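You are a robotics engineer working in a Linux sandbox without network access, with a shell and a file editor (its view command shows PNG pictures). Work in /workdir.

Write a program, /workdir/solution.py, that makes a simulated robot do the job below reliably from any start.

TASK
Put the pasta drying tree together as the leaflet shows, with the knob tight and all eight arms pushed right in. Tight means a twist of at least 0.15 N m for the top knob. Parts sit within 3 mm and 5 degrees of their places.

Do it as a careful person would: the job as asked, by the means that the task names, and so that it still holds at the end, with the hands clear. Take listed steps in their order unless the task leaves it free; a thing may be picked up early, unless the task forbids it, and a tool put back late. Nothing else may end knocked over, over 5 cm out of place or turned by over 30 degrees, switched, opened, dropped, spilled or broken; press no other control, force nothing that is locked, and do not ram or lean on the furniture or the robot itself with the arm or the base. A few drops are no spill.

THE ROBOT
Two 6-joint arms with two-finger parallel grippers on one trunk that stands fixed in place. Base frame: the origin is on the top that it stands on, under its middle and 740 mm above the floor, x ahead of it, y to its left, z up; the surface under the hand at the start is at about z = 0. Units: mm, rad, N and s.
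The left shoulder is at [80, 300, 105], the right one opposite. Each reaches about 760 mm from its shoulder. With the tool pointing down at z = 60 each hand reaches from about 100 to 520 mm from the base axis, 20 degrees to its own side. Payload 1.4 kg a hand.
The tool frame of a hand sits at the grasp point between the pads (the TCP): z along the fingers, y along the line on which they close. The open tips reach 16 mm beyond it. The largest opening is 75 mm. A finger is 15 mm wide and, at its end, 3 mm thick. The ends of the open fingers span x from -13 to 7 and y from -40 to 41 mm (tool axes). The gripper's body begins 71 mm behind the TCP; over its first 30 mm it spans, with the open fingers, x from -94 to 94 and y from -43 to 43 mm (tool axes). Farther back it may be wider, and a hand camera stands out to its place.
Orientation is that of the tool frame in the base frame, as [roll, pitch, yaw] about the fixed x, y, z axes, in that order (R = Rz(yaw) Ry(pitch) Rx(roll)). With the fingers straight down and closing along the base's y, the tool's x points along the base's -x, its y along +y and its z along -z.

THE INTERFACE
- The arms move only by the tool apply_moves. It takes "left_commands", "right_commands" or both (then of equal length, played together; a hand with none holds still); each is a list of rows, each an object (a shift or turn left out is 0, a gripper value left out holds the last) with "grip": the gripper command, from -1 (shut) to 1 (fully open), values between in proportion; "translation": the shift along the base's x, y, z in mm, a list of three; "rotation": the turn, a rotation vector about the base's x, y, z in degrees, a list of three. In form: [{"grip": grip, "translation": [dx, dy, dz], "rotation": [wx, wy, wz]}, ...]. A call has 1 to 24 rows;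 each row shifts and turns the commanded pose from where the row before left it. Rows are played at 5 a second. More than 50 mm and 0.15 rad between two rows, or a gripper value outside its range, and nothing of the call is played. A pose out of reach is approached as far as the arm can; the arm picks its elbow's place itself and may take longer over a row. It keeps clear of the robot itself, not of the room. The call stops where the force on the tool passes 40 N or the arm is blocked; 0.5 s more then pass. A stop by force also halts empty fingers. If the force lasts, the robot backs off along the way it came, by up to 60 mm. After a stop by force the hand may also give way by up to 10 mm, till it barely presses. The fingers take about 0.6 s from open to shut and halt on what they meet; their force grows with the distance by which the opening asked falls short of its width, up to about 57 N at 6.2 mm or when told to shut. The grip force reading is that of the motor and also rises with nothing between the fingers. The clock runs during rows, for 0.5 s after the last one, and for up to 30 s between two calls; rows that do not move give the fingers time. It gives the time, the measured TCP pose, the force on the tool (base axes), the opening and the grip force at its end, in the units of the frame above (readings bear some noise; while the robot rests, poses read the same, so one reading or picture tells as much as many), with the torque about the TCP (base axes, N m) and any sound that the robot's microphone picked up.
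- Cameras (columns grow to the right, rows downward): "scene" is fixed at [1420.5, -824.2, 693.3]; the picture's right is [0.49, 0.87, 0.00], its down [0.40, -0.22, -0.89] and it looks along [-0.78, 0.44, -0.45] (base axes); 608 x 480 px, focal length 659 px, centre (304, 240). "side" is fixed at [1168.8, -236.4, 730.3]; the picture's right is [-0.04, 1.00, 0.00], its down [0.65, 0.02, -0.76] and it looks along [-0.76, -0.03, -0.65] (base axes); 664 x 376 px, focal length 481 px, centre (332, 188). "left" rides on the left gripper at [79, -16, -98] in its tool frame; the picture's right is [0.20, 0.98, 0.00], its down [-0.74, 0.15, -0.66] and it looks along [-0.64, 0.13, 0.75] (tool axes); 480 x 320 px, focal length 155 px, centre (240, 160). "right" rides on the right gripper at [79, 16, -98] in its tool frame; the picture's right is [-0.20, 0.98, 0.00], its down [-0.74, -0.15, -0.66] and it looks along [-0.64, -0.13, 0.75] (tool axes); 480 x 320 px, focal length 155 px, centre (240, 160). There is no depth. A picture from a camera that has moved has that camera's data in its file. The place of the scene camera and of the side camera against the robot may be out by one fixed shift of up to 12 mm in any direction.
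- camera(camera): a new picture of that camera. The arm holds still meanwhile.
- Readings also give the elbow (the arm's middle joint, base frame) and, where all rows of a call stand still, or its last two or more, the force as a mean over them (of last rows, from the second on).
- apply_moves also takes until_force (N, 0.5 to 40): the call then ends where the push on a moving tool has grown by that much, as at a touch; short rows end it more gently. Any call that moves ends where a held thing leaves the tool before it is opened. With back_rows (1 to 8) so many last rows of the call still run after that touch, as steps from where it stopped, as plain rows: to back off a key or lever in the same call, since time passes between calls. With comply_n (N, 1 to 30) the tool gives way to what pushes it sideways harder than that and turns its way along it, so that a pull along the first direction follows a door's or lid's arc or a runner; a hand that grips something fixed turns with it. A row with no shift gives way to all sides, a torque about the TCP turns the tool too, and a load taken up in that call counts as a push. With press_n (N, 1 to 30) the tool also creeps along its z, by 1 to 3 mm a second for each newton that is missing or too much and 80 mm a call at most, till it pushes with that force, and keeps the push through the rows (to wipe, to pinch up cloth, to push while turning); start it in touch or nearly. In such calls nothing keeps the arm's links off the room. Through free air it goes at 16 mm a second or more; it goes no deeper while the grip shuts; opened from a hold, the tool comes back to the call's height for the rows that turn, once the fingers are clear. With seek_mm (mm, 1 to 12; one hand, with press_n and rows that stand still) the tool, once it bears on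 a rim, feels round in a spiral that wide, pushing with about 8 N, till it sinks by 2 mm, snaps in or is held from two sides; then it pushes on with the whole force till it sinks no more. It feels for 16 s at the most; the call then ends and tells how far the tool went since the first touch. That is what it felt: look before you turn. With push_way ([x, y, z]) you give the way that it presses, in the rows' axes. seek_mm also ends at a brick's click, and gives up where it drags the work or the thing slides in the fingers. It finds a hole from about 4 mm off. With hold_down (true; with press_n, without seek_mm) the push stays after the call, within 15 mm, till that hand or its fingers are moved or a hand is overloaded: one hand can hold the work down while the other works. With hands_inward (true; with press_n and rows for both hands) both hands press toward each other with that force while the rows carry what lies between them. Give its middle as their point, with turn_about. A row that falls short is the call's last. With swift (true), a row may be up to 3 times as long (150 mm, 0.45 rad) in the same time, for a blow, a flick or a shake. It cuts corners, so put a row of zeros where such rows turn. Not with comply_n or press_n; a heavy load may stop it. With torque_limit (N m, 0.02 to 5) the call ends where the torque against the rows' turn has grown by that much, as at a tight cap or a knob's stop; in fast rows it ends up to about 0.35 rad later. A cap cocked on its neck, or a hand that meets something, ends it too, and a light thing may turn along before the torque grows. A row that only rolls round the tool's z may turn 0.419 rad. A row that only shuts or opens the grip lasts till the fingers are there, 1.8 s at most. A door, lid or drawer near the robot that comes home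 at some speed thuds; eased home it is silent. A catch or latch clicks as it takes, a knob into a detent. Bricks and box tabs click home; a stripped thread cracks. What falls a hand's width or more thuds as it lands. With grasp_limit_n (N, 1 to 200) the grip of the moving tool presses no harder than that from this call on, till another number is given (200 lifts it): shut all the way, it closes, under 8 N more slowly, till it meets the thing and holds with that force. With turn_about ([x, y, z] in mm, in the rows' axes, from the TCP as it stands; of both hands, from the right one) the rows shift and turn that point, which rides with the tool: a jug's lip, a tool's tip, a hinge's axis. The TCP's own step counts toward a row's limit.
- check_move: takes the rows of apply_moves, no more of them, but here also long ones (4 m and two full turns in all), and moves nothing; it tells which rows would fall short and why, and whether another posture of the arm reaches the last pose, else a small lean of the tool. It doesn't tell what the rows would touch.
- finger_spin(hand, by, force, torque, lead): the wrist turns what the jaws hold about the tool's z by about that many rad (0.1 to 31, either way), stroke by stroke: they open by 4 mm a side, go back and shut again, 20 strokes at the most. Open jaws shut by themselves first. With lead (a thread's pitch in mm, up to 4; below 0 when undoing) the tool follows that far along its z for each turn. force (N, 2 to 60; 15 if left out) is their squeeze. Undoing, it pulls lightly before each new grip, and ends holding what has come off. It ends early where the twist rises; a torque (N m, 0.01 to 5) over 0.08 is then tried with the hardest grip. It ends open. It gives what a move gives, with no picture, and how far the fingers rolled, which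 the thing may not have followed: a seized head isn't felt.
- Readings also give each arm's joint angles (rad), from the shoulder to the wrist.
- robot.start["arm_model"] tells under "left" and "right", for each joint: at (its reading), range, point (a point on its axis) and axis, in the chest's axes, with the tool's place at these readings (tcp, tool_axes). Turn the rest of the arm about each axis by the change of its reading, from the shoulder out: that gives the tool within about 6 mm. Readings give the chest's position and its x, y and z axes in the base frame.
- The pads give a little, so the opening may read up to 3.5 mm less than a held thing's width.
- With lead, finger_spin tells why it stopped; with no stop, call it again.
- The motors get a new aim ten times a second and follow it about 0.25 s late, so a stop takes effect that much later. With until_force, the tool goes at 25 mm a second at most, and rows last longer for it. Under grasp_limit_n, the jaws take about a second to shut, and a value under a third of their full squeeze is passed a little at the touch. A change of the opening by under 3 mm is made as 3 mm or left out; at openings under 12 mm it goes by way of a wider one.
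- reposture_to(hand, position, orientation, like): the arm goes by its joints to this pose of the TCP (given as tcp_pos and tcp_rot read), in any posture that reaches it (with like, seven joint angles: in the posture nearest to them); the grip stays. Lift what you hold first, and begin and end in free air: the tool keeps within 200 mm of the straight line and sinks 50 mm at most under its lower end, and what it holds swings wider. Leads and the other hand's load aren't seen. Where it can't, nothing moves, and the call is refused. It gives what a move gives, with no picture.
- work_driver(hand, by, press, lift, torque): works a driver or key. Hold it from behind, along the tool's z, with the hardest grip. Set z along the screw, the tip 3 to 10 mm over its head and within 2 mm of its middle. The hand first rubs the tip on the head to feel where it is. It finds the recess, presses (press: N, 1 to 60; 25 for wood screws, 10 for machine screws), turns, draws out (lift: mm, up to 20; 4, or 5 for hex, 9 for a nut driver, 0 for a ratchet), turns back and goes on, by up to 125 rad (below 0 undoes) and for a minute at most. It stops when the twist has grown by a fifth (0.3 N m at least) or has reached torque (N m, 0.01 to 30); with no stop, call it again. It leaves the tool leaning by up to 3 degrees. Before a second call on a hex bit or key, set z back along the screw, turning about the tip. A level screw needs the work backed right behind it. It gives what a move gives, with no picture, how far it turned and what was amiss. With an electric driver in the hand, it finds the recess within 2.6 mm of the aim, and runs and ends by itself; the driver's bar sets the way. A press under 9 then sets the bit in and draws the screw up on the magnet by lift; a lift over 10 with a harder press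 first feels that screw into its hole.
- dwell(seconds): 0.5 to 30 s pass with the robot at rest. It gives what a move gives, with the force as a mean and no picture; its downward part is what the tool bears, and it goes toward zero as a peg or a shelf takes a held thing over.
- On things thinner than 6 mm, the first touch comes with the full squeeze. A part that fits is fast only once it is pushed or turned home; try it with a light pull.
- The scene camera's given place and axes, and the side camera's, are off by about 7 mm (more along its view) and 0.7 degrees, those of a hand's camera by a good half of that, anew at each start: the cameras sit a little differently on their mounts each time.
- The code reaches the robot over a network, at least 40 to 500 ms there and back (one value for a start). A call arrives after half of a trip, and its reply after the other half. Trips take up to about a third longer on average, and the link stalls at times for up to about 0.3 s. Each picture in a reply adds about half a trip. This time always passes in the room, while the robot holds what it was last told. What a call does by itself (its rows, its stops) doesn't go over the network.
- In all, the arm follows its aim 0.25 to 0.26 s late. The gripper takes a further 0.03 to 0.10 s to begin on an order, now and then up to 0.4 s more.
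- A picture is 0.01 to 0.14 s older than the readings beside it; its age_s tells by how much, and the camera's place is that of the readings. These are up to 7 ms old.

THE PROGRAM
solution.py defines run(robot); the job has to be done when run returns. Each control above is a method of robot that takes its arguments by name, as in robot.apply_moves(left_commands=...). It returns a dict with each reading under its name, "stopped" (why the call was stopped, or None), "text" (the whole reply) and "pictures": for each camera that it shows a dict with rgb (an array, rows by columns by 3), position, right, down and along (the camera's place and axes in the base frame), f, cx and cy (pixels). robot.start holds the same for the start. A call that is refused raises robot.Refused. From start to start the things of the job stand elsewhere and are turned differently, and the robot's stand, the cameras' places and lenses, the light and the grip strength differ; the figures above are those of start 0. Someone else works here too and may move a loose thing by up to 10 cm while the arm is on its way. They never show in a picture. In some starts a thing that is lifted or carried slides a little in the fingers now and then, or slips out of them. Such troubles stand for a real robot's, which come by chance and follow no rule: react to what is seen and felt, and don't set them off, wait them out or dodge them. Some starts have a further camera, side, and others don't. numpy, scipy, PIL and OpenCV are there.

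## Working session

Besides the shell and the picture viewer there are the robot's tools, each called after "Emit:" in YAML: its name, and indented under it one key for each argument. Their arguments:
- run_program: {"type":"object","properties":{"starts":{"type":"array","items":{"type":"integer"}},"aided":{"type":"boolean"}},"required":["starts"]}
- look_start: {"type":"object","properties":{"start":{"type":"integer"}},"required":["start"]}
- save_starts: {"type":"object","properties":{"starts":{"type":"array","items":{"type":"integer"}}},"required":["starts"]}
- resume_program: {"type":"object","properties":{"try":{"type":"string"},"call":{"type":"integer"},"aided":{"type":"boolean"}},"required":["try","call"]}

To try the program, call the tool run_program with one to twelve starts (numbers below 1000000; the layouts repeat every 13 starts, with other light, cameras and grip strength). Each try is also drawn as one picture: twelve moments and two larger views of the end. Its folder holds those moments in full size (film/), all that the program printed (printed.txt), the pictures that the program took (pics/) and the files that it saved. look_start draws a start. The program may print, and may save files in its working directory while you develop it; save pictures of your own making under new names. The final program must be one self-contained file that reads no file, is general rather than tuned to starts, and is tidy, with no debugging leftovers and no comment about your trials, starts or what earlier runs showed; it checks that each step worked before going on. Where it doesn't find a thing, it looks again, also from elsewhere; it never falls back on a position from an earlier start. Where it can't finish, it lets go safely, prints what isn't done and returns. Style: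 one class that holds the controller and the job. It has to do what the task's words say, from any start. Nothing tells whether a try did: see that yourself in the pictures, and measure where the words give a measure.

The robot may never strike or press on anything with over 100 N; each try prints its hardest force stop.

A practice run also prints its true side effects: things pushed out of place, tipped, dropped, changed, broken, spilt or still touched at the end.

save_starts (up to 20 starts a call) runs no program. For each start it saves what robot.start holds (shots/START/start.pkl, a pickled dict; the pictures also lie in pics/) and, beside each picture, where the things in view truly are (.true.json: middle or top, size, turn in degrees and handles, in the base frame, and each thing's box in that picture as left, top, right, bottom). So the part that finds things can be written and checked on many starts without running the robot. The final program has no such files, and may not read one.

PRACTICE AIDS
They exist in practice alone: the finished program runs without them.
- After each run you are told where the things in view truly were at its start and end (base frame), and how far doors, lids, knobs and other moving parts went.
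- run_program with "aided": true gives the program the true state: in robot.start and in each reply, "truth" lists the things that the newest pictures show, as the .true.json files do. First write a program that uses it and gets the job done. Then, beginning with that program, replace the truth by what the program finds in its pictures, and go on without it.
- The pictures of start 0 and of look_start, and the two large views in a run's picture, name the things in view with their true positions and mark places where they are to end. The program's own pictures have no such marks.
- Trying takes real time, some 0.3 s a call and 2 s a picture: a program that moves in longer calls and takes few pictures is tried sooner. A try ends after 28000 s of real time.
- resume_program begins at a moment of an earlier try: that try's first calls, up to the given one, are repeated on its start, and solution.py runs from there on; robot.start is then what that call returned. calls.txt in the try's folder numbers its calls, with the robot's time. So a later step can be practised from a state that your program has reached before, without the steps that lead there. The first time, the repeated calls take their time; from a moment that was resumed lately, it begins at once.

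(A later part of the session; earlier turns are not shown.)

View /workdir/tmp/m.png

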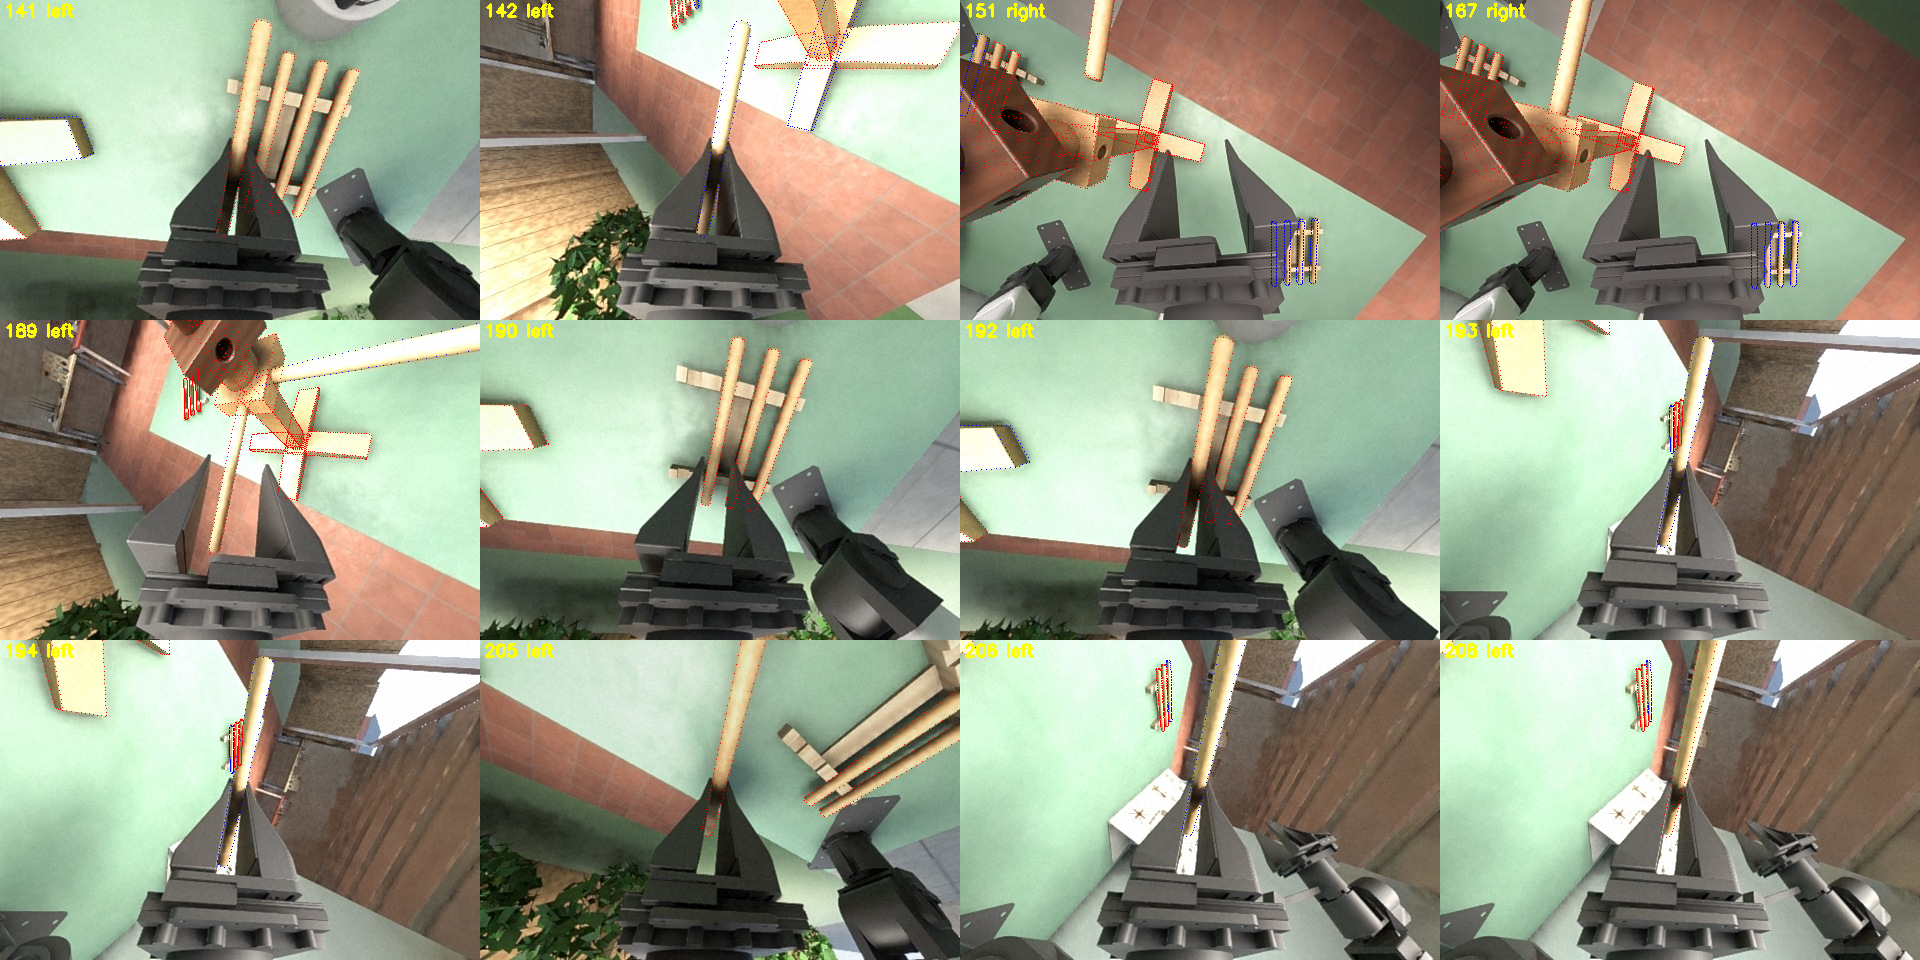

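```bash
cd /workdir && cat src/picture.py; grep -n "colours\[" src/*.py | grep -v "^src/picture\|^src/x"
```

```text
# ---------------------------------------------------------------- pictures

def ramp(value, zero, one):
    return np.clip((value - zero) / (one - zero), 0, 1)


class Picture:
    """A camera picture with its pinhole model; the pose has x right, y down and z along the view."""

    WAYS = 8

    def __init__(self, shot):
        self.image = cv2.GaussianBlur(np.asarray(shot['rgb'], np.float32), (0, 0), 0.6)
        self.f = shot['f']
        self.centre = np.array([shot['cx'] - 0.5, shot['cy'] - 0.5])
        self.size = np.array(self.image.shape[1::-1])
        u, _, vt = np.linalg.svd(np.stack([shot['right'], shot['down'], shot['along']], 1))
        self.pose = pose(u @ vt, shot['position'])
        red, green, blue = np.log(self.image + 4).transpose(2, 0, 1)
        self.tones = np.stack([red - green, blue - green, green], -1)
        self.gain = 1 / np.clip(cv2.blur(self.image.mean(2), (5, 5)) / 80, 0.35, 1)
        across, down = (cv2.Sobel(self.image, cv2.CV_32F, i, 1 - i) * self.gain[..., None] / 8 for i in (1, 0))
        xx, xy, yy = (np.sum(a * b, 2) for a, b in ((across, across), (across, down), (down, down)))
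        steps = [np.sqrt(np.abs(np.cos(a) ** 2 * xx + np.sin(2 * a) * xy + np.sin(a) ** 2 * yy), dtype=np.float32)
                 for a in circle(self.WAYS) / 2]
        self.edges = np.array([cv2.GaussianBlur(ramp(step - steps[i - self.WAYS // 2], 1.0, 9.0), (0, 0), 1.0)
                               for i, step in enumerate(steps)])
        self.colours = {}

    def classify(self, table):
        """Tells wood, table and robot apart, given the table's tones in this camera."""
        red, blue, light = (self.tones - np.float32(table)).transpose(2, 0, 1)
        glare = ramp(self.image[..., 0], 238, 248) * ramp(blue, 0.09, 0.03)
        wood = np.maximum(glare, ramp(red - 0.7 * blue, 0.2, 0.34) * ramp(red, 0.1, 0.2))
        self.colours = {'wood': wood, 'pale': wood * ramp(light, -2.6, -2.1),
                        'dark': np.maximum(wood * ramp(light, 0.2, -0.1), ramp(light, -0.9, -1.3)),
                        'robot': ramp(light, 0.0, -0.4) * ramp(red, 0.42, 0.32),
                        'table': ramp(np.hypot(red, 0.8 * blue), 0.11, 0.07) * ramp(light, -1.3, -1.0)}

    def project(self, points):
        return self.centre + self.f * points[..., :2] / np.maximum(points[..., 2:], 1e-3)

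    def inside(self, pixels, border=2):
        return np.all((pixels >= border) & (pixels <= self.size - 1 - border), -1)

    def sample(self, image, pixels):
        pixels = np.ascontiguousarray(pixels, np.float32)
        return cv2.remap(image, pixels, None, cv2.INTER_LINEAR, borderMode=cv2.BORDER_REPLICATE)

    def covered(self, hidden, step):
        """The pixels behind which points are hidden, tried in steps of some pixels."""
        coarse = np.stack(np.meshgrid(*[np.arange(0, n, step) for n in self.size]), -1)
        rays = unit(np.concatenate([coarse - self.centre, np.full(coarse.shape[:2] + (1,), self.f)], -1))
        mask = hidden(3000 * rays.reshape(-1, 3)).reshape(coarse.shape[:2])
        return cv2.resize(np.uint8(mask), None, fx=step, fy=step)[:self.size[1], :self.size[0]] > 0

    def on_plane(self, camera, height=0.0):
        """Where each pixel's ray meets a level plane; far away if it doesn't."""
        flat = (np.stack(np.meshgrid(*map(np.arange, self.size)), -1) - self.centre) / self.f
        rays = flat @ camera[:3, :2].T + camera[:3, 2]
        return camera[:2, 3] + rays[..., :2] * (camera[2, 3] - height) / np.maximum(-rays[..., 2:], 1e-3)


class Outline:
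    """The edges that a shape shows in a picture, and their fit to that picture."""

    def __init__(self, picture, shape, X, hidden):
        """X is the shape's pose in the camera's frame; hidden tells which points there other things cover."""
        self.picture, self.shape = picture, shape
        eye = inv(X)[:3, 3]
        P, D, out = shape.contours(eye)
        seen = apply(X, P)
        pixels = picture.project(seen)
        length = norm(picture.project(apply(X, P + D)) - pixels)
        keep = np.flatnonzero((seen[:, 2] > 20) & picture.inside(pixels, 4) & (length > 0.05))
        spacing = max(1.5, length[keep].sum() / 260)
        keep = keep[np.diff(np.cumsum(length[keep]) // spacing, prepend=-1) > 0]
        keep = keep[~shape.hides(eye, P[keep])]
        keep = keep[~hidden(seen[keep])]
        self.points, self.steps, self.outward = P[keep], D[keep], out[keep]
        self.lengths = np.maximum(length[keep], spacing)
        self.outer = self.outward.any(1)
        self.length = self.lengths.sum()

    def at(self, X):
        """Pixels, outward normals, and how the pixels follow a small move of the shape."""
        picture, seen = self.picture, apply(X, self.points)
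        pixels = picture.project(seen)
        lens = np.concatenate([np.tile(picture.f * np.eye(2), (len(seen), 1, 1)),
                               (picture.centre - pixels)[..., None]], 2) @ X[:3, :3] / seen[:, 2, None, None]
        normals = unit(np.einsum('nij,nj->ni', lens, self.steps))[:, ::-1] * [1, -1]
        normals[np.einsum('ni,nij,nj->n', normals, lens, self.outward) < 0] *= -1
        return pixels, normals, np.concatenate([lens, np.cross(self.points[:, None], lens)], 2)

    def spread(self, X, cov):
        """The ways in which the pose is unsure (columns, one sigma each), and the pixels that each amounts to."""
        _, normals, flow = self.at(X)
        rows = np.einsum('ni,nij->nj', normals, flow)
        root = np.linalg.cholesky(cov + 1e-12 * np.eye(6))
        sizes, ways = np.linalg.eigh(root.T @ rows.T @ rows @ root / len(rows))
        return root @ ways, np.sqrt(sizes.clip(0))

    def guesses(self, X, cov, rng):
        """The few poses within the uncertainty at which the outline lies best on edges."""
        ways, sizes = self.spread(X, cov)
        if sizes[-1] < 0.7:
            return [X]
        picture, some = self.picture, slice(None, None, 1 + len(self.points) // 70)
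        pixels, normals, flow = (a[some] for a in self.at(X))
        draws = 1.3 * rng.standard_normal((int(min(9000, 3 * np.prod(1 + 3 * sizes))), 6)) * (sizes > 0.35)
        draws[0] = 0
        shifted = pixels + (draws @ (flow @ ways).reshape(-1, 6).T).reshape(len(draws), -1, 2)
        u, v = np.clip(np.rint(shifted).astype(np.int32), 0, picture.size - 1).transpose(2, 0, 1)
        way = np.rint(np.arctan2(normals[:, 1], normals[:, 0]) / np.pi * picture.WAYS).astype(int) % picture.WAYS
        colour = picture.sample(picture.colours[self.shape.colour], shifted - 1.5 * normals * self.outer[some, None])
        score = np.mean((0.25 + picture.edges[way, v, u]) * colour, 1) - 0.004 * np.sum(draws ** 2, 1)
        found = []
        for _ in range(3):
            best = draws[score.argmax()]
            found.append(X @ twist(ways @ best))
            score[norm((draws - best) * sizes) < 2.5] = -1
            if score.max() < 0:
                break
        return found

    def offsets(self, pixels, normals, reach):
        """How far along its normal each point finds an edge, and how clear that edge is."""
        picture, along = self.picture, np.arange(-reach - 1, reach + 1.1, 0.5)
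        profile = picture.sample(picture.image, pixels[:, None] + along[:, None] * normals[:, None])
        step = norm(profile[:, 2:] - profile[:, :-2]) * picture.sample(picture.gain, pixels[:, None])
        peaks = (step[:, 1:-1] >= step[:, :-2]) & (step[:, 1:-1] > step[:, 2:])
        score = np.minimum(step[:, 1:-1], 30) * peaks * np.exp(-0.5 * (along[2:-2] / reach) ** 2)
        i, j = np.arange(len(score)), score.argmax(1)
        a, b, c = step[i, j], step[i, j + 1], step[i, j + 2]
        offset = along[j + 2] + np.clip(0.25 * (a - c) / np.minimum(a - 2 * b + c, -1e-6), -0.5, 0.5)
        inner = pixels + (offset - np.outer((1.5, 3), self.outer))[..., None] * normals
        colour = picture.sample(picture.colours[self.shape.colour], inner).max(0)
        return offset, ramp(score[i, j], 4, 14) * ramp(colour, 0.1, 0.5)

    def refine(self, X, prior, cov, reaches):
        """Draws the pose onto the edges. Gives it, the share of edges found, and what they tell of prior's error."""
        stiffness = np.linalg.inv(cov + 1e-12 * np.eye(6))
        for reach in reaches:
            pixels, normals, flow = self.at(X)
            offset, clear = self.offsets(pixels, normals, reach)
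            rows, so_far, x = np.einsum('ni,nij->nj', normals, flow), untwist(inv(prior) @ X), np.zeros(6)
            for _ in range(3):
                weight = clear * np.minimum(self.lengths, 3) / (1 + ((offset - rows @ x) * 2.5 / reach) ** 2) ** 2
                information, pull = rows.T @ (rows * weight[:, None]), rows.T @ (weight * offset)
                x = np.linalg.solve(information + stiffness, pull - stiffness @ so_far)
            X = X @ twist(x)
        worth = self.lengths * np.where(self.outer, 1, 0.35)
        share = np.sum(worth * ramp(clear, 0, 0.5) * ramp(np.abs(offset - rows @ x), 1.2, 0.6)) / worth.sum()
        return X, share, information, information @ so_far + pull


def match(picture, shape, X, cov, hidden, rng, outline=None):
    """Fits a shape whose pose in the camera's frame is about X. Gives what refine gives and the edges' length."""
    outline = outline or Outline(picture, shape, X, hidden)
    if outline.length < 20:
        return None
    fits = [outline.refine(guess, X, cov, (3, 2)) for guess in outline.guesses(X, cov, rng)]
    best = max(fits, key=lambda fit: fit[1])[0]
    if gap(best, X)[0] > 0.7 or gap(best, X)[1] > DEG:
        outline = Outline(picture, shape, best, hidden)
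    return (*outline.refine(best, X, cov, (2, 1.5, 1.5)), outline.length) if outline.length >= 20 else None
src/finder.py:45:        wood = cv2.morphologyEx(np.uint8(picture.colours['wood'] > 0.5), cv2.MORPH_CLOSE, np.ones((2, 2)))
src/finder.py:53:            table = ring & (picture.colours['table'] > 0.5)
src/finder.py:106:        wood = colours[colour] * over * (0.35 + 0.65 * stray)
src/finder.py:107:        edge = picture.edges.max(0) * cv2.dilate(colours[colour] * over, np.ones((3, 3)))
src/finder.py:108:        return np.float32(np.dstack([wood - 2 * colours['table'] * stray, cv2.GaussianBlur(edge, (0, 0), 1)]))
src/room.py:40:        table = picture.colours['table'] > 0.5
src/room.py:41:        other = (~table & (picture.colours['wood'] < 0.5)).astype(np.uint8)
src/room.py:43:        drawn = cv2.morphologyEx(broad & (picture.colours['robot'] < 0.5), cv2.MORPH_CLOSE, np.ones((21, 21)))
```

```bash
cd /workdir && ls && wc -l src/*.py
```

```text
__pycache__
bak
lg
mk.sh
old
pics
py
runs
shots
sm
solution.py
src
st
start0
tmp
tools_ba.py
tools_crop.py
tools_dev.py
tools_fit.py
tools_mont.py
tools_sheet.py
tools_truth.py
   223 src/arms.py
   406 src/control.py
    86 src/dev.py
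   193 src/finder.py
   328 src/job.py
   279 src/kin.py
   128 src/knob.py
    48 src/lab.py
   168 src/picture.py
   221 src/room.py
   274 src/shapes.py
   363 src/world.py
    18 src/x1.py
    21 src/x2.py
    36 src/x3.py
    14 src/x4.py
    37 src/x5.py
    53 src/x6.py
  2896 total
```

```bash
cd /workdir && cat src/job.py
```

```text
    # ------------------------------------------------------------ choosing grasps

    BACK, UP = 58, 40 * EZ

    @staticmethod
    def gape(width, way=EZ):
        """The opening with which the fingers come to a thing of this width and leave it, by the way that it moves."""
        return min(75.0, width + (22 if width > 20 else 12 if unit(way)[2] > 0.5 else 34))

    def strain(self, hand, stages, opening, scene):
        """What it costs to pass through tool poses (stage, choice); infinite where it can't be done."""
        q = ik(hand, stages)
        spare = leeway(self.world.rough_readings(hand, stages)).min(0) / self.room.LEEWAY
        cost = np.where(spare > 0.6, 12 * ramp(spare, 5, 0) ** 3 + 25 * ramp(spare, 1, 0.6), np.inf)
        wrist = norm((stages @ pose(p=-TOOL))[..., :2, 3] - BASE[hand][:2]).min(0)
        cost += 4 * ramp(wrist, 150, 50) ** 2 + 2 * ramp(q[..., 2].min(0), 55 * DEG, 20 * DEG) ** 2
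        cost += 6 * ramp(np.abs(q[..., 4]).max(0), 55 * DEG, 85 * DEG) ** 2
        for failed in self.room.shunned[hand]:
            cost += 5 * ramp(norm((q[0] - failed) * JOINT_REACH), 150, 30)
        room, balls = np.full(len(cost), np.inf), hand_balls(hand, opening)
        others = [self.world.arm_balls(OTHER[hand])] * (self.bracing == OTHER[hand])
        for stage in q:
            fit = np.isfinite(cost)
            if fit.any():
                room[fit] = np.minimum(room[fit], self.room.rooms(hand, stage[fit], balls, scene, others).min(1))
                cost[room < -2 - self.room.slack] = np.inf
        return cost + 5 * ramp(room, 12, 0) ** 2 + 25 * ramp(room, 2, -2) + 8 * ramp(room, -2, -10)

    def fitness(self, hand, tools, way, width, scene):
        """The cost of tool poses at which a part is taken or left. If it moves sideways, the camera has to lead."""
        sideways = unit(way)[2] < 0.5
        cost, leads = np.full(len(tools), np.inf), (tools[:, :3, 0] @ unit(way) <= -0.4) | ~sideways
        T = tools[leads]
        stages = np.array([T, T @ shift(z=-self.BACK), moved(T, way)])
        cost[leads] = self.strain(hand, stages, self.gape(width, way), scene)
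        return cost + sideways * (3 * ramp(tools[:, :3, 2] @ unit(way), -0.35, 0.1) + 2 * tools[:, 2, 1] ** 2)

    def rate(self, hand, part, places, way, scene):
        """For each grasp of a part: the least cost of having it at one of these places, from where it moves by
        way, and the grasp's symmetric twin that has this cost."""
        poses, widths, *_ = part.shape.grasps
        twins = part.shape.symmetries[:, None] @ poses
        tools = (np.reshape(places, (-1, 1, 1, 4, 4)) @ twins).reshape(-1, len(poses), 4, 4)
        cost = np.full(tools.shape[:2], np.inf)
        for width in np.unique(widths):
            chosen = (widths == width) & (tools[..., 2, 2] < 0.6)
            cost[chosen] = self.fitness(hand, tools[chosen], way, width, scene)
        return cost.min(0), twins[cost.argmin(0) % len(twins), np.arange(len(poses))]

    def rates(self, part, places, way=UP, scene=None):
        return {hand: self.rate(hand, part, places, way, scene or self.room.scene([part])) for hand in HANDS}

    def rates_here(self, part, scene=None):
        return self.rates(part, self.world.place(part), self.way_out(part), scene)

    def way_out(self, part):
        """The move that frees a part: out of its socket, or upward and, from the end of an arm's reach, nearer."""
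        place = self.world.place(part)[:3, 3]
        if part.parent and part.root().fitted:
            return 40 * unit((place - self.world.place(part.parent)[:3, 3]) * [1, 1, 0])
        inward = min((base - place for base in BASE.values()), key=norm)
        return self.UP + 20 * unit(inward) * (norm(inward) > 660 and not part.parent)

    @staticmethod
    def choose(part, start, goal):
        """The best grasp to take a part from one rated place to another: its cost, hand, pose, width and squaring."""
        _, widths, costs, squarings = part.shape.grasps
        totals = {hand: costs + start[hand][0] + goal[hand][0] for hand in HANDS}
        hand = min(totals, key=lambda hand: totals[hand].min())
        best = totals[hand].argmin()
        return totals[hand][best], hand, start[hand][1][best], widths[best], squarings[best]

    def twins(self, hand, goals, way):
        """Goals for the held part with their symmetric twins, and what each costs."""
        part = self.held[hand]
        goals = (np.reshape(goals, (-1, 1, 4, 4)) @ part.shape.symmetries).reshape(-1, 4, 4)
        return goals, self.fitness(hand, goals @ inv(part.pose), way, self.width[hand], self.room.scene([part]))

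    def twin(self, hand, goals, way):
        """That one of the goals and their twins which best suits the part as it is held."""
        goals, cost = self.twins(hand, goals, way)
        if np.isinf(cost.min()):
            raise Failure(f"the {self.held[hand].name} can't be put in its place as it is held")
        return goals[cost.argmin()]

    def spots(self, part, count):
        """Some poses in which a part could lie on the table, clear of everything and of the tree's site."""
        rng, room, shape, n = self.rng, self.room, part.shape, 4000
        spots = shift(rng.uniform(80, 620, n), rng.uniform(-700, 220, n)) @ rz(rng.uniform(0, 2 * np.pi, n))
        spots = spots @ np.array(shape.rests)[rng.integers(len(shape.rests), size=n)]
        centres, radii = carry(spots, shape.balls), shape.balls[:, 3]
        apart = np.minimum(room.lookup(room.table, centres[..., :2]), norm(centres - self.site[:3, 3]) - 125)
        for other, T in room.scene([part]):
            apart = np.minimum(apart, to_boxes(apply(inv(T), centres), other.boxes))
        return spots[np.argsort(-np.minimum((apart - radii).min(1), 30), kind='stable')[:count]]

    # ------------------------------------------------------------ taking and leaving

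    def fetch(self, part, goals, way=UP):
        """Gets a part into a hand that can take it to one of the goals. If need be it is laid down on the way, best
        far from the table's edge."""
        for hand, held in self.held.items():
            if held is part and self.twins(hand, goals, way)[1].min() < 20:
                return hand
            if held:
                self.put(hand, self.spots(held, 400))
        for fair in (14, 20, 26, 32):
            self.locate(part)
            start, goal = self.rates_here(part), self.rates(part, goals, way)
            direct, detours = self.choose(part, start, goal), []
            for spot in self.spots(part, 150) if direct[0] > fair else ():
                between = self.rates(part, spot)
                first = self.choose(part, start, between)
                extra = 5 + 4 * ramp(self.room.lookup(self.room.top, spot[None, :2, 3])[0], 200, 60)
                detours.append((first[0] + min(self.choose(part, between, goal)[0], 1000) + extra, first, spot))
                if detours[-1][0] < fair:
                    break
            cost, first, spot = min(detours, key=lambda detour: detour[0], default=(np.inf, None, None))
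            self.say('FETCH', part.name, 'direct %.1f' % direct[0], direct[1], 'detour %.1f' % cost, first and (round(first[0], 1), first[1], spot[:3, 3])) #D
            if min(direct[0], cost) > 2 * fair:
                self.scout(apply(self.world.place(part), part.shape.middle))
                self.room.slack = min(self.room.slack + 1, 8)
            elif direct[0] < cost:
                self.pick(direct[1], part, *direct[2:])
                return direct[1]
            else:
                self.pick(first[1], part, *first[2:])
                self.put(first[1], spot)
        raise Failure(f'there is no way to grasp the {part.name}')

    def take(self, hand, part, grasp, width, opening, force):
        """Closes the fingers on a part, with the tool at a pose in the part's frame."""
        world = self.world
        planned = world.place(part) @ grasp
        self.say('TAKE', hand, part.name, untwist(grasp) * U, ik(hand, planned) / DEG) #D
        self.grip(hand, opening)
        self.travel(hand, planned @ shift(z=-self.BACK), planned)
        if not self.expect(part, hand):
            part.strayed = not part.fitted
            raise Failure(f"the {part.name} doesn't show")
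        tool = world.place(part) @ grasp
        self.say('hover', untwist(inv(planned) @ tool) * U, np.sqrt(np.diag(world.doubt(part, hand))) * U) #D
        if gap(tool, planned)[0] > 15 or gap(tool, planned)[1] > 8 * DEG:
            raise Failure(f'the {part.name} has moved')
        try:
            self.approach(hand, tool, 24 * tool[:3, 2])
            self.expect(part, hand)
            miss, turn = gap(world.place(hand), world.place(part) @ grasp)
            self.say('at grasp', untwist(inv(world.place(hand)) @ world.place(part) @ grasp) * U) #D
            if miss > 12 or turn > 8 * DEG:
                raise Failure(f'the {part.name} has moved')
            self.home_in(hand, world.place(part) @ grasp, 0 if part.fitted else 3, 3.5, 4)
            if not width - 5 < self.grip(hand, 0, force) < width + 3:
                raise Failure(f'the fingers missed the {part.name}')
        except Failure:
            self.release(hand, opening)
            world.jog(part, 3)
            raise

    def pick(self, hand, part, grasp, width, squaring):
        """Takes a part and lifts it."""
        world, way = self.world, self.way_out(part)
        self.take(hand, part, grasp, width, self.gape(width, way), 8 if part.name == 'dowel' else 40)
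        world.hold(part, hand)
        part.pose, grasp = inv(squaring) @ part.pose, grasp @ squaring
        world.loosen(part, sigmas((0.7, 4, 0.7), (4, 1.5, 4)), world.place(hand))
        world.constrain(part, hand, grasp, world.place(hand), sigmas((np.inf, 0.4, np.inf), (0.5, np.inf, 0.5)))
        self.held[hand], self.width[hand] = part, width
        self.slide(hand, moved(world.place(hand), way))
        self.examine(hand)
        self.say('lifted', world.opening[hand], untwist(part.pose @ grasp) * U, np.sqrt(np.diag(world.doubt(part, hand))) * U) #D

    def examine(self, hand):
        """Finds how the held part sits in the fingers, where it may have slid."""
        part = self.held[hand]
        for scale in (0.5, 5, 12):
            self.world.jog(part, scale)
            if part in self.look(hand):
                return
        self.call('dwell', seconds=0.5)
        self.check_holds()
        if part.misses > 1:
            raise Failure(f"the {part.name} doesn't show in the fingers")

    def release(self, hand, opening):
        self.held[hand] = None
        self.grip(hand, opening)
        self.back_out(hand, self.world.place(hand) @ shift(z=-self.BACK))

    def put(self, hand, goals):
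        """Sets the held part down on the table."""
        world, part = self.world, self.held[hand]
        goal = self.twin(hand, goals, self.UP)
        self.travel(hand, moved(goal, self.UP) @ inv(part.pose), goal @ inv(part.pose))
        with suppress(Failure):
            self.examine(hand)
        self.check_holds()
        self.slide(hand, moved(goal, -1.5 * EZ) @ inv(part.pose))
        self.say('put', part.name, untwist(inv(goal) @ world.place(part)) * U) #D
        world.lay(part, goal, sigmas((4, 4, 0), (0, 0, 2.5)))
        self.release(hand, self.gape(self.width[hand]))
        self.expect(part, hand)

    # ------------------------------------------------------------ the feet, the post and what goes on it

    def choose_site(self):
        """Where the lower foot is to lie, and the parts that are in the way there. The tree mustn't come between
        an arm and the parts that it has to fetch, and the post should go in without being laid down again."""
        world, room, post = self.world, self.room, self.world.part['post']
        x, y, yaw = grid(np.arange(200, 440, 15), np.arange(-280, 40, 15), circle(24)[:12])
        sites, foot = shift(x, y) @ rz(yaw), world.part['lower foot'].shape.balls[:, :3]
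        cross = carry(sites, np.vstack([foot, apply(rz(np.pi / 2), foot)]))
        cost = np.hypot(x - 310, y + 100) / 20 + 100 * ramp(room.lookup(room.table, cross[..., :2]).min(1), 25, 5)
        nearness = {}
        for part in (part for part in world.parts if part.name != 'lower foot'):
            T, balls = world.place(part), cross[:, :len(foot) * (1 if part.name == 'upper foot' else 2)]
            nearness[part] = ramp(to_boxes(apply(inv(T), balls), part.shape.boxes).min(1), 40, 20)
            cost += (8 if part.name in world.part else 100) * nearness[part]
            if part.name not in ('upper foot', 'post', 'dowel'):
                nearer = min(BASE.values(), key=lambda base: norm(base - T[:3, 3]))
                reach = to_segment(sites[:, :3, 3], nearer, T[:3, 3])
                cost += 12 * ramp(reach, 230 if part.name == 'rack' else 150, 50) ** 2
        start, totals = self.rates_here(post), {}
        for i in np.argsort(cost)[:150]:
            goal = self.rates(post, sites[i] @ shift(z=2))
            totals[i] = cost[i] + min(self.choose(post, start, goal)[0], 12 + min(goal['right'][0].min(), 12))
        best = min(totals, key=totals.get)
        self.say('site', totals[best], x[best], y[best], yaw[best] / DEG, [(p.name, n[best]) for p, n in nearness.items() if n[best]]) #D
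        return sites[best], [part for part, near in nearness.items() if near[best] > 0.5]

    def lay_foot(self):
        """Clears a site that both arms reach well, and lays the lower foot there."""
        world, foot = self.world, self.world.part['lower foot']
        for body in world.bodies:
            if body.shape:
                self.locate(body)
        self.site, blockers = self.choose_site()
        for part in blockers:
            spots = self.spots(part, 40)
            self.put(self.fetch(part, spots), spots)
        self.put(self.fetch(foot, self.site), self.site)
        foot.fitted = True

    def watch(self, hand, points, tools, near, liking):
        """Brings the other hand's camera to where it shows these points, if it can. Gives the cameras that do."""
        watched = self.view(OTHER[hand], points, near, near + 130, liking, [self.arm_at(hand, tools)])
        return [hand] + [OTHER[hand]] * watched

    def mate(self, hand, joint, seat):
        """Lowers the held part into a twin of its seat, watched by both hands. Where it sticks, it is lifted a little,
        lined up anew and tried a little to one side. Gives the cameras that show it."""
        world, part, base = self.world, self.held[hand], self.world.part[joint.base]
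        nose = (joint.mouth - joint.depth) * EZ
        tip, above, home = apply(inv(seat), nose), joint.clear + 12, min(3.5, 0.8 * joint.depth)

        def tool(height, aside=0j):
            return world.place(base) @ moved(seat, (aside.real, aside.imag, height)) @ inv(part.pose)

        def offset():
            return apply(inv(world.place(base)) @ world.place(part), tip) - nose

        def lower(aim, aside):
            """Goes down, in short steps while the part lags. Gives the height at which it stops."""
            height, step = aim, 11
            for count in range(16):
                aim -= step
                self.ease(hand, tool(aim, aside))
                sunk, height = height - offset()[2], offset()[2]
                self.say('  eased', round(aim), np.round(aside, 1), offset(), self.reply[hand + '_ft_force']) #D
                if height < 0.7 * home or (count and sunk < 2):
                    break
                step = min(18 if sunk > step - 3.5 else 6, height + 4)
            world.jog(base, 0.5)
            world.jog(part, 0.5)
            self.look(*cameras)
            self.say('  looked', offset()) #D
            return offset()[2]

        planned = tool(above)
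        self.travel(hand, planned, tool(0))
        self.examine(hand)
        mouth = apply(world.place(base), np.outer(joint.mouth + np.array([-12, 0, 12]), EZ))
        own = unit(world.place(world.cameras[hand])[:3, 3] - mouth[1])
        cameras = self.watch(hand, mouth, [tool(joint.depth), tool(0), tool(above)], 130,
                             lambda away: -3 * (away @ own) ** 2 - 2 * away[:, 2] ** 2)
        self.expect(base, *cameras)
        self.say('MATE', part.name, cameras, offset(), ik(hand, tool(0)) / DEG) #D
        if gap(planned, tool(above))[0] > 25 or gap(planned, tool(above))[1] > 15 * DEG:
            raise Failure(f'the {base.name} has moved')
        try:
            height = joint.depth
            self.slide(hand, tool(above), tool(height + 5))
            sight = complex(*apply(inv(world.place(base)), world.place(world.cameras[cameras[-1]])[:3, 3])[:2])
            for aside in self.ASIDE * sight / abs(sight):
                self.centre(hand, partial(tool, height + 5, aside), tip, EZ, cameras)
                height = lower(height + 5, aside)
                if height < home:
                    return cameras
                height = min(height, joint.depth + 2)
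                self.slide(hand, moved(world.place(hand), 4 * EZ), tool(height + 5))
            raise Failure(f"the {part.name} doesn't go in")
        except Failure:
            if self.held[hand]:
                self.back_out(hand, tool(above))
            else:
                self.seat(part, joint, [hand])
            raise

    def seat(self, part, joint, cameras):
        """Leaves a part in its seat, and makes sure that it stays there."""
        world, hand = self.world, cameras[0]
        world.reset(part, world.part[joint.base], joint.seat, sigmas(0.5, 0.7),
                    scatter(sigmas((0.25, 0.25, 0.05), joint.play)))
        self.release(hand, self.gape(self.width[hand]))
        world.jog(part, 0.5)
        if part not in self.look(*cameras) and part not in self.look_at(apply(world.place(part), part.shape.middle)):
            self.expect(part, *HANDS)
        self.say('SEATED', part.name, part.misses, untwist(inv(joint.seat) @ part.pose) * U, self.true(part.name)) #D
        part.fitted = True

    def fit(self, name):
        world, joint = self.world, self.JOINTS[name]
        part, base, way = world.part[name], world.part[joint.base], (joint.clear + 12) * EZ
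        self.locate(base)
        hand = self.fetch(part, world.place(base) @ joint.seat, way)
        seat = inv(world.place(base)) @ self.twin(hand, world.place(base) @ joint.seat, way)
        self.seat(part, joint, self.mate(hand, joint, seat))
```

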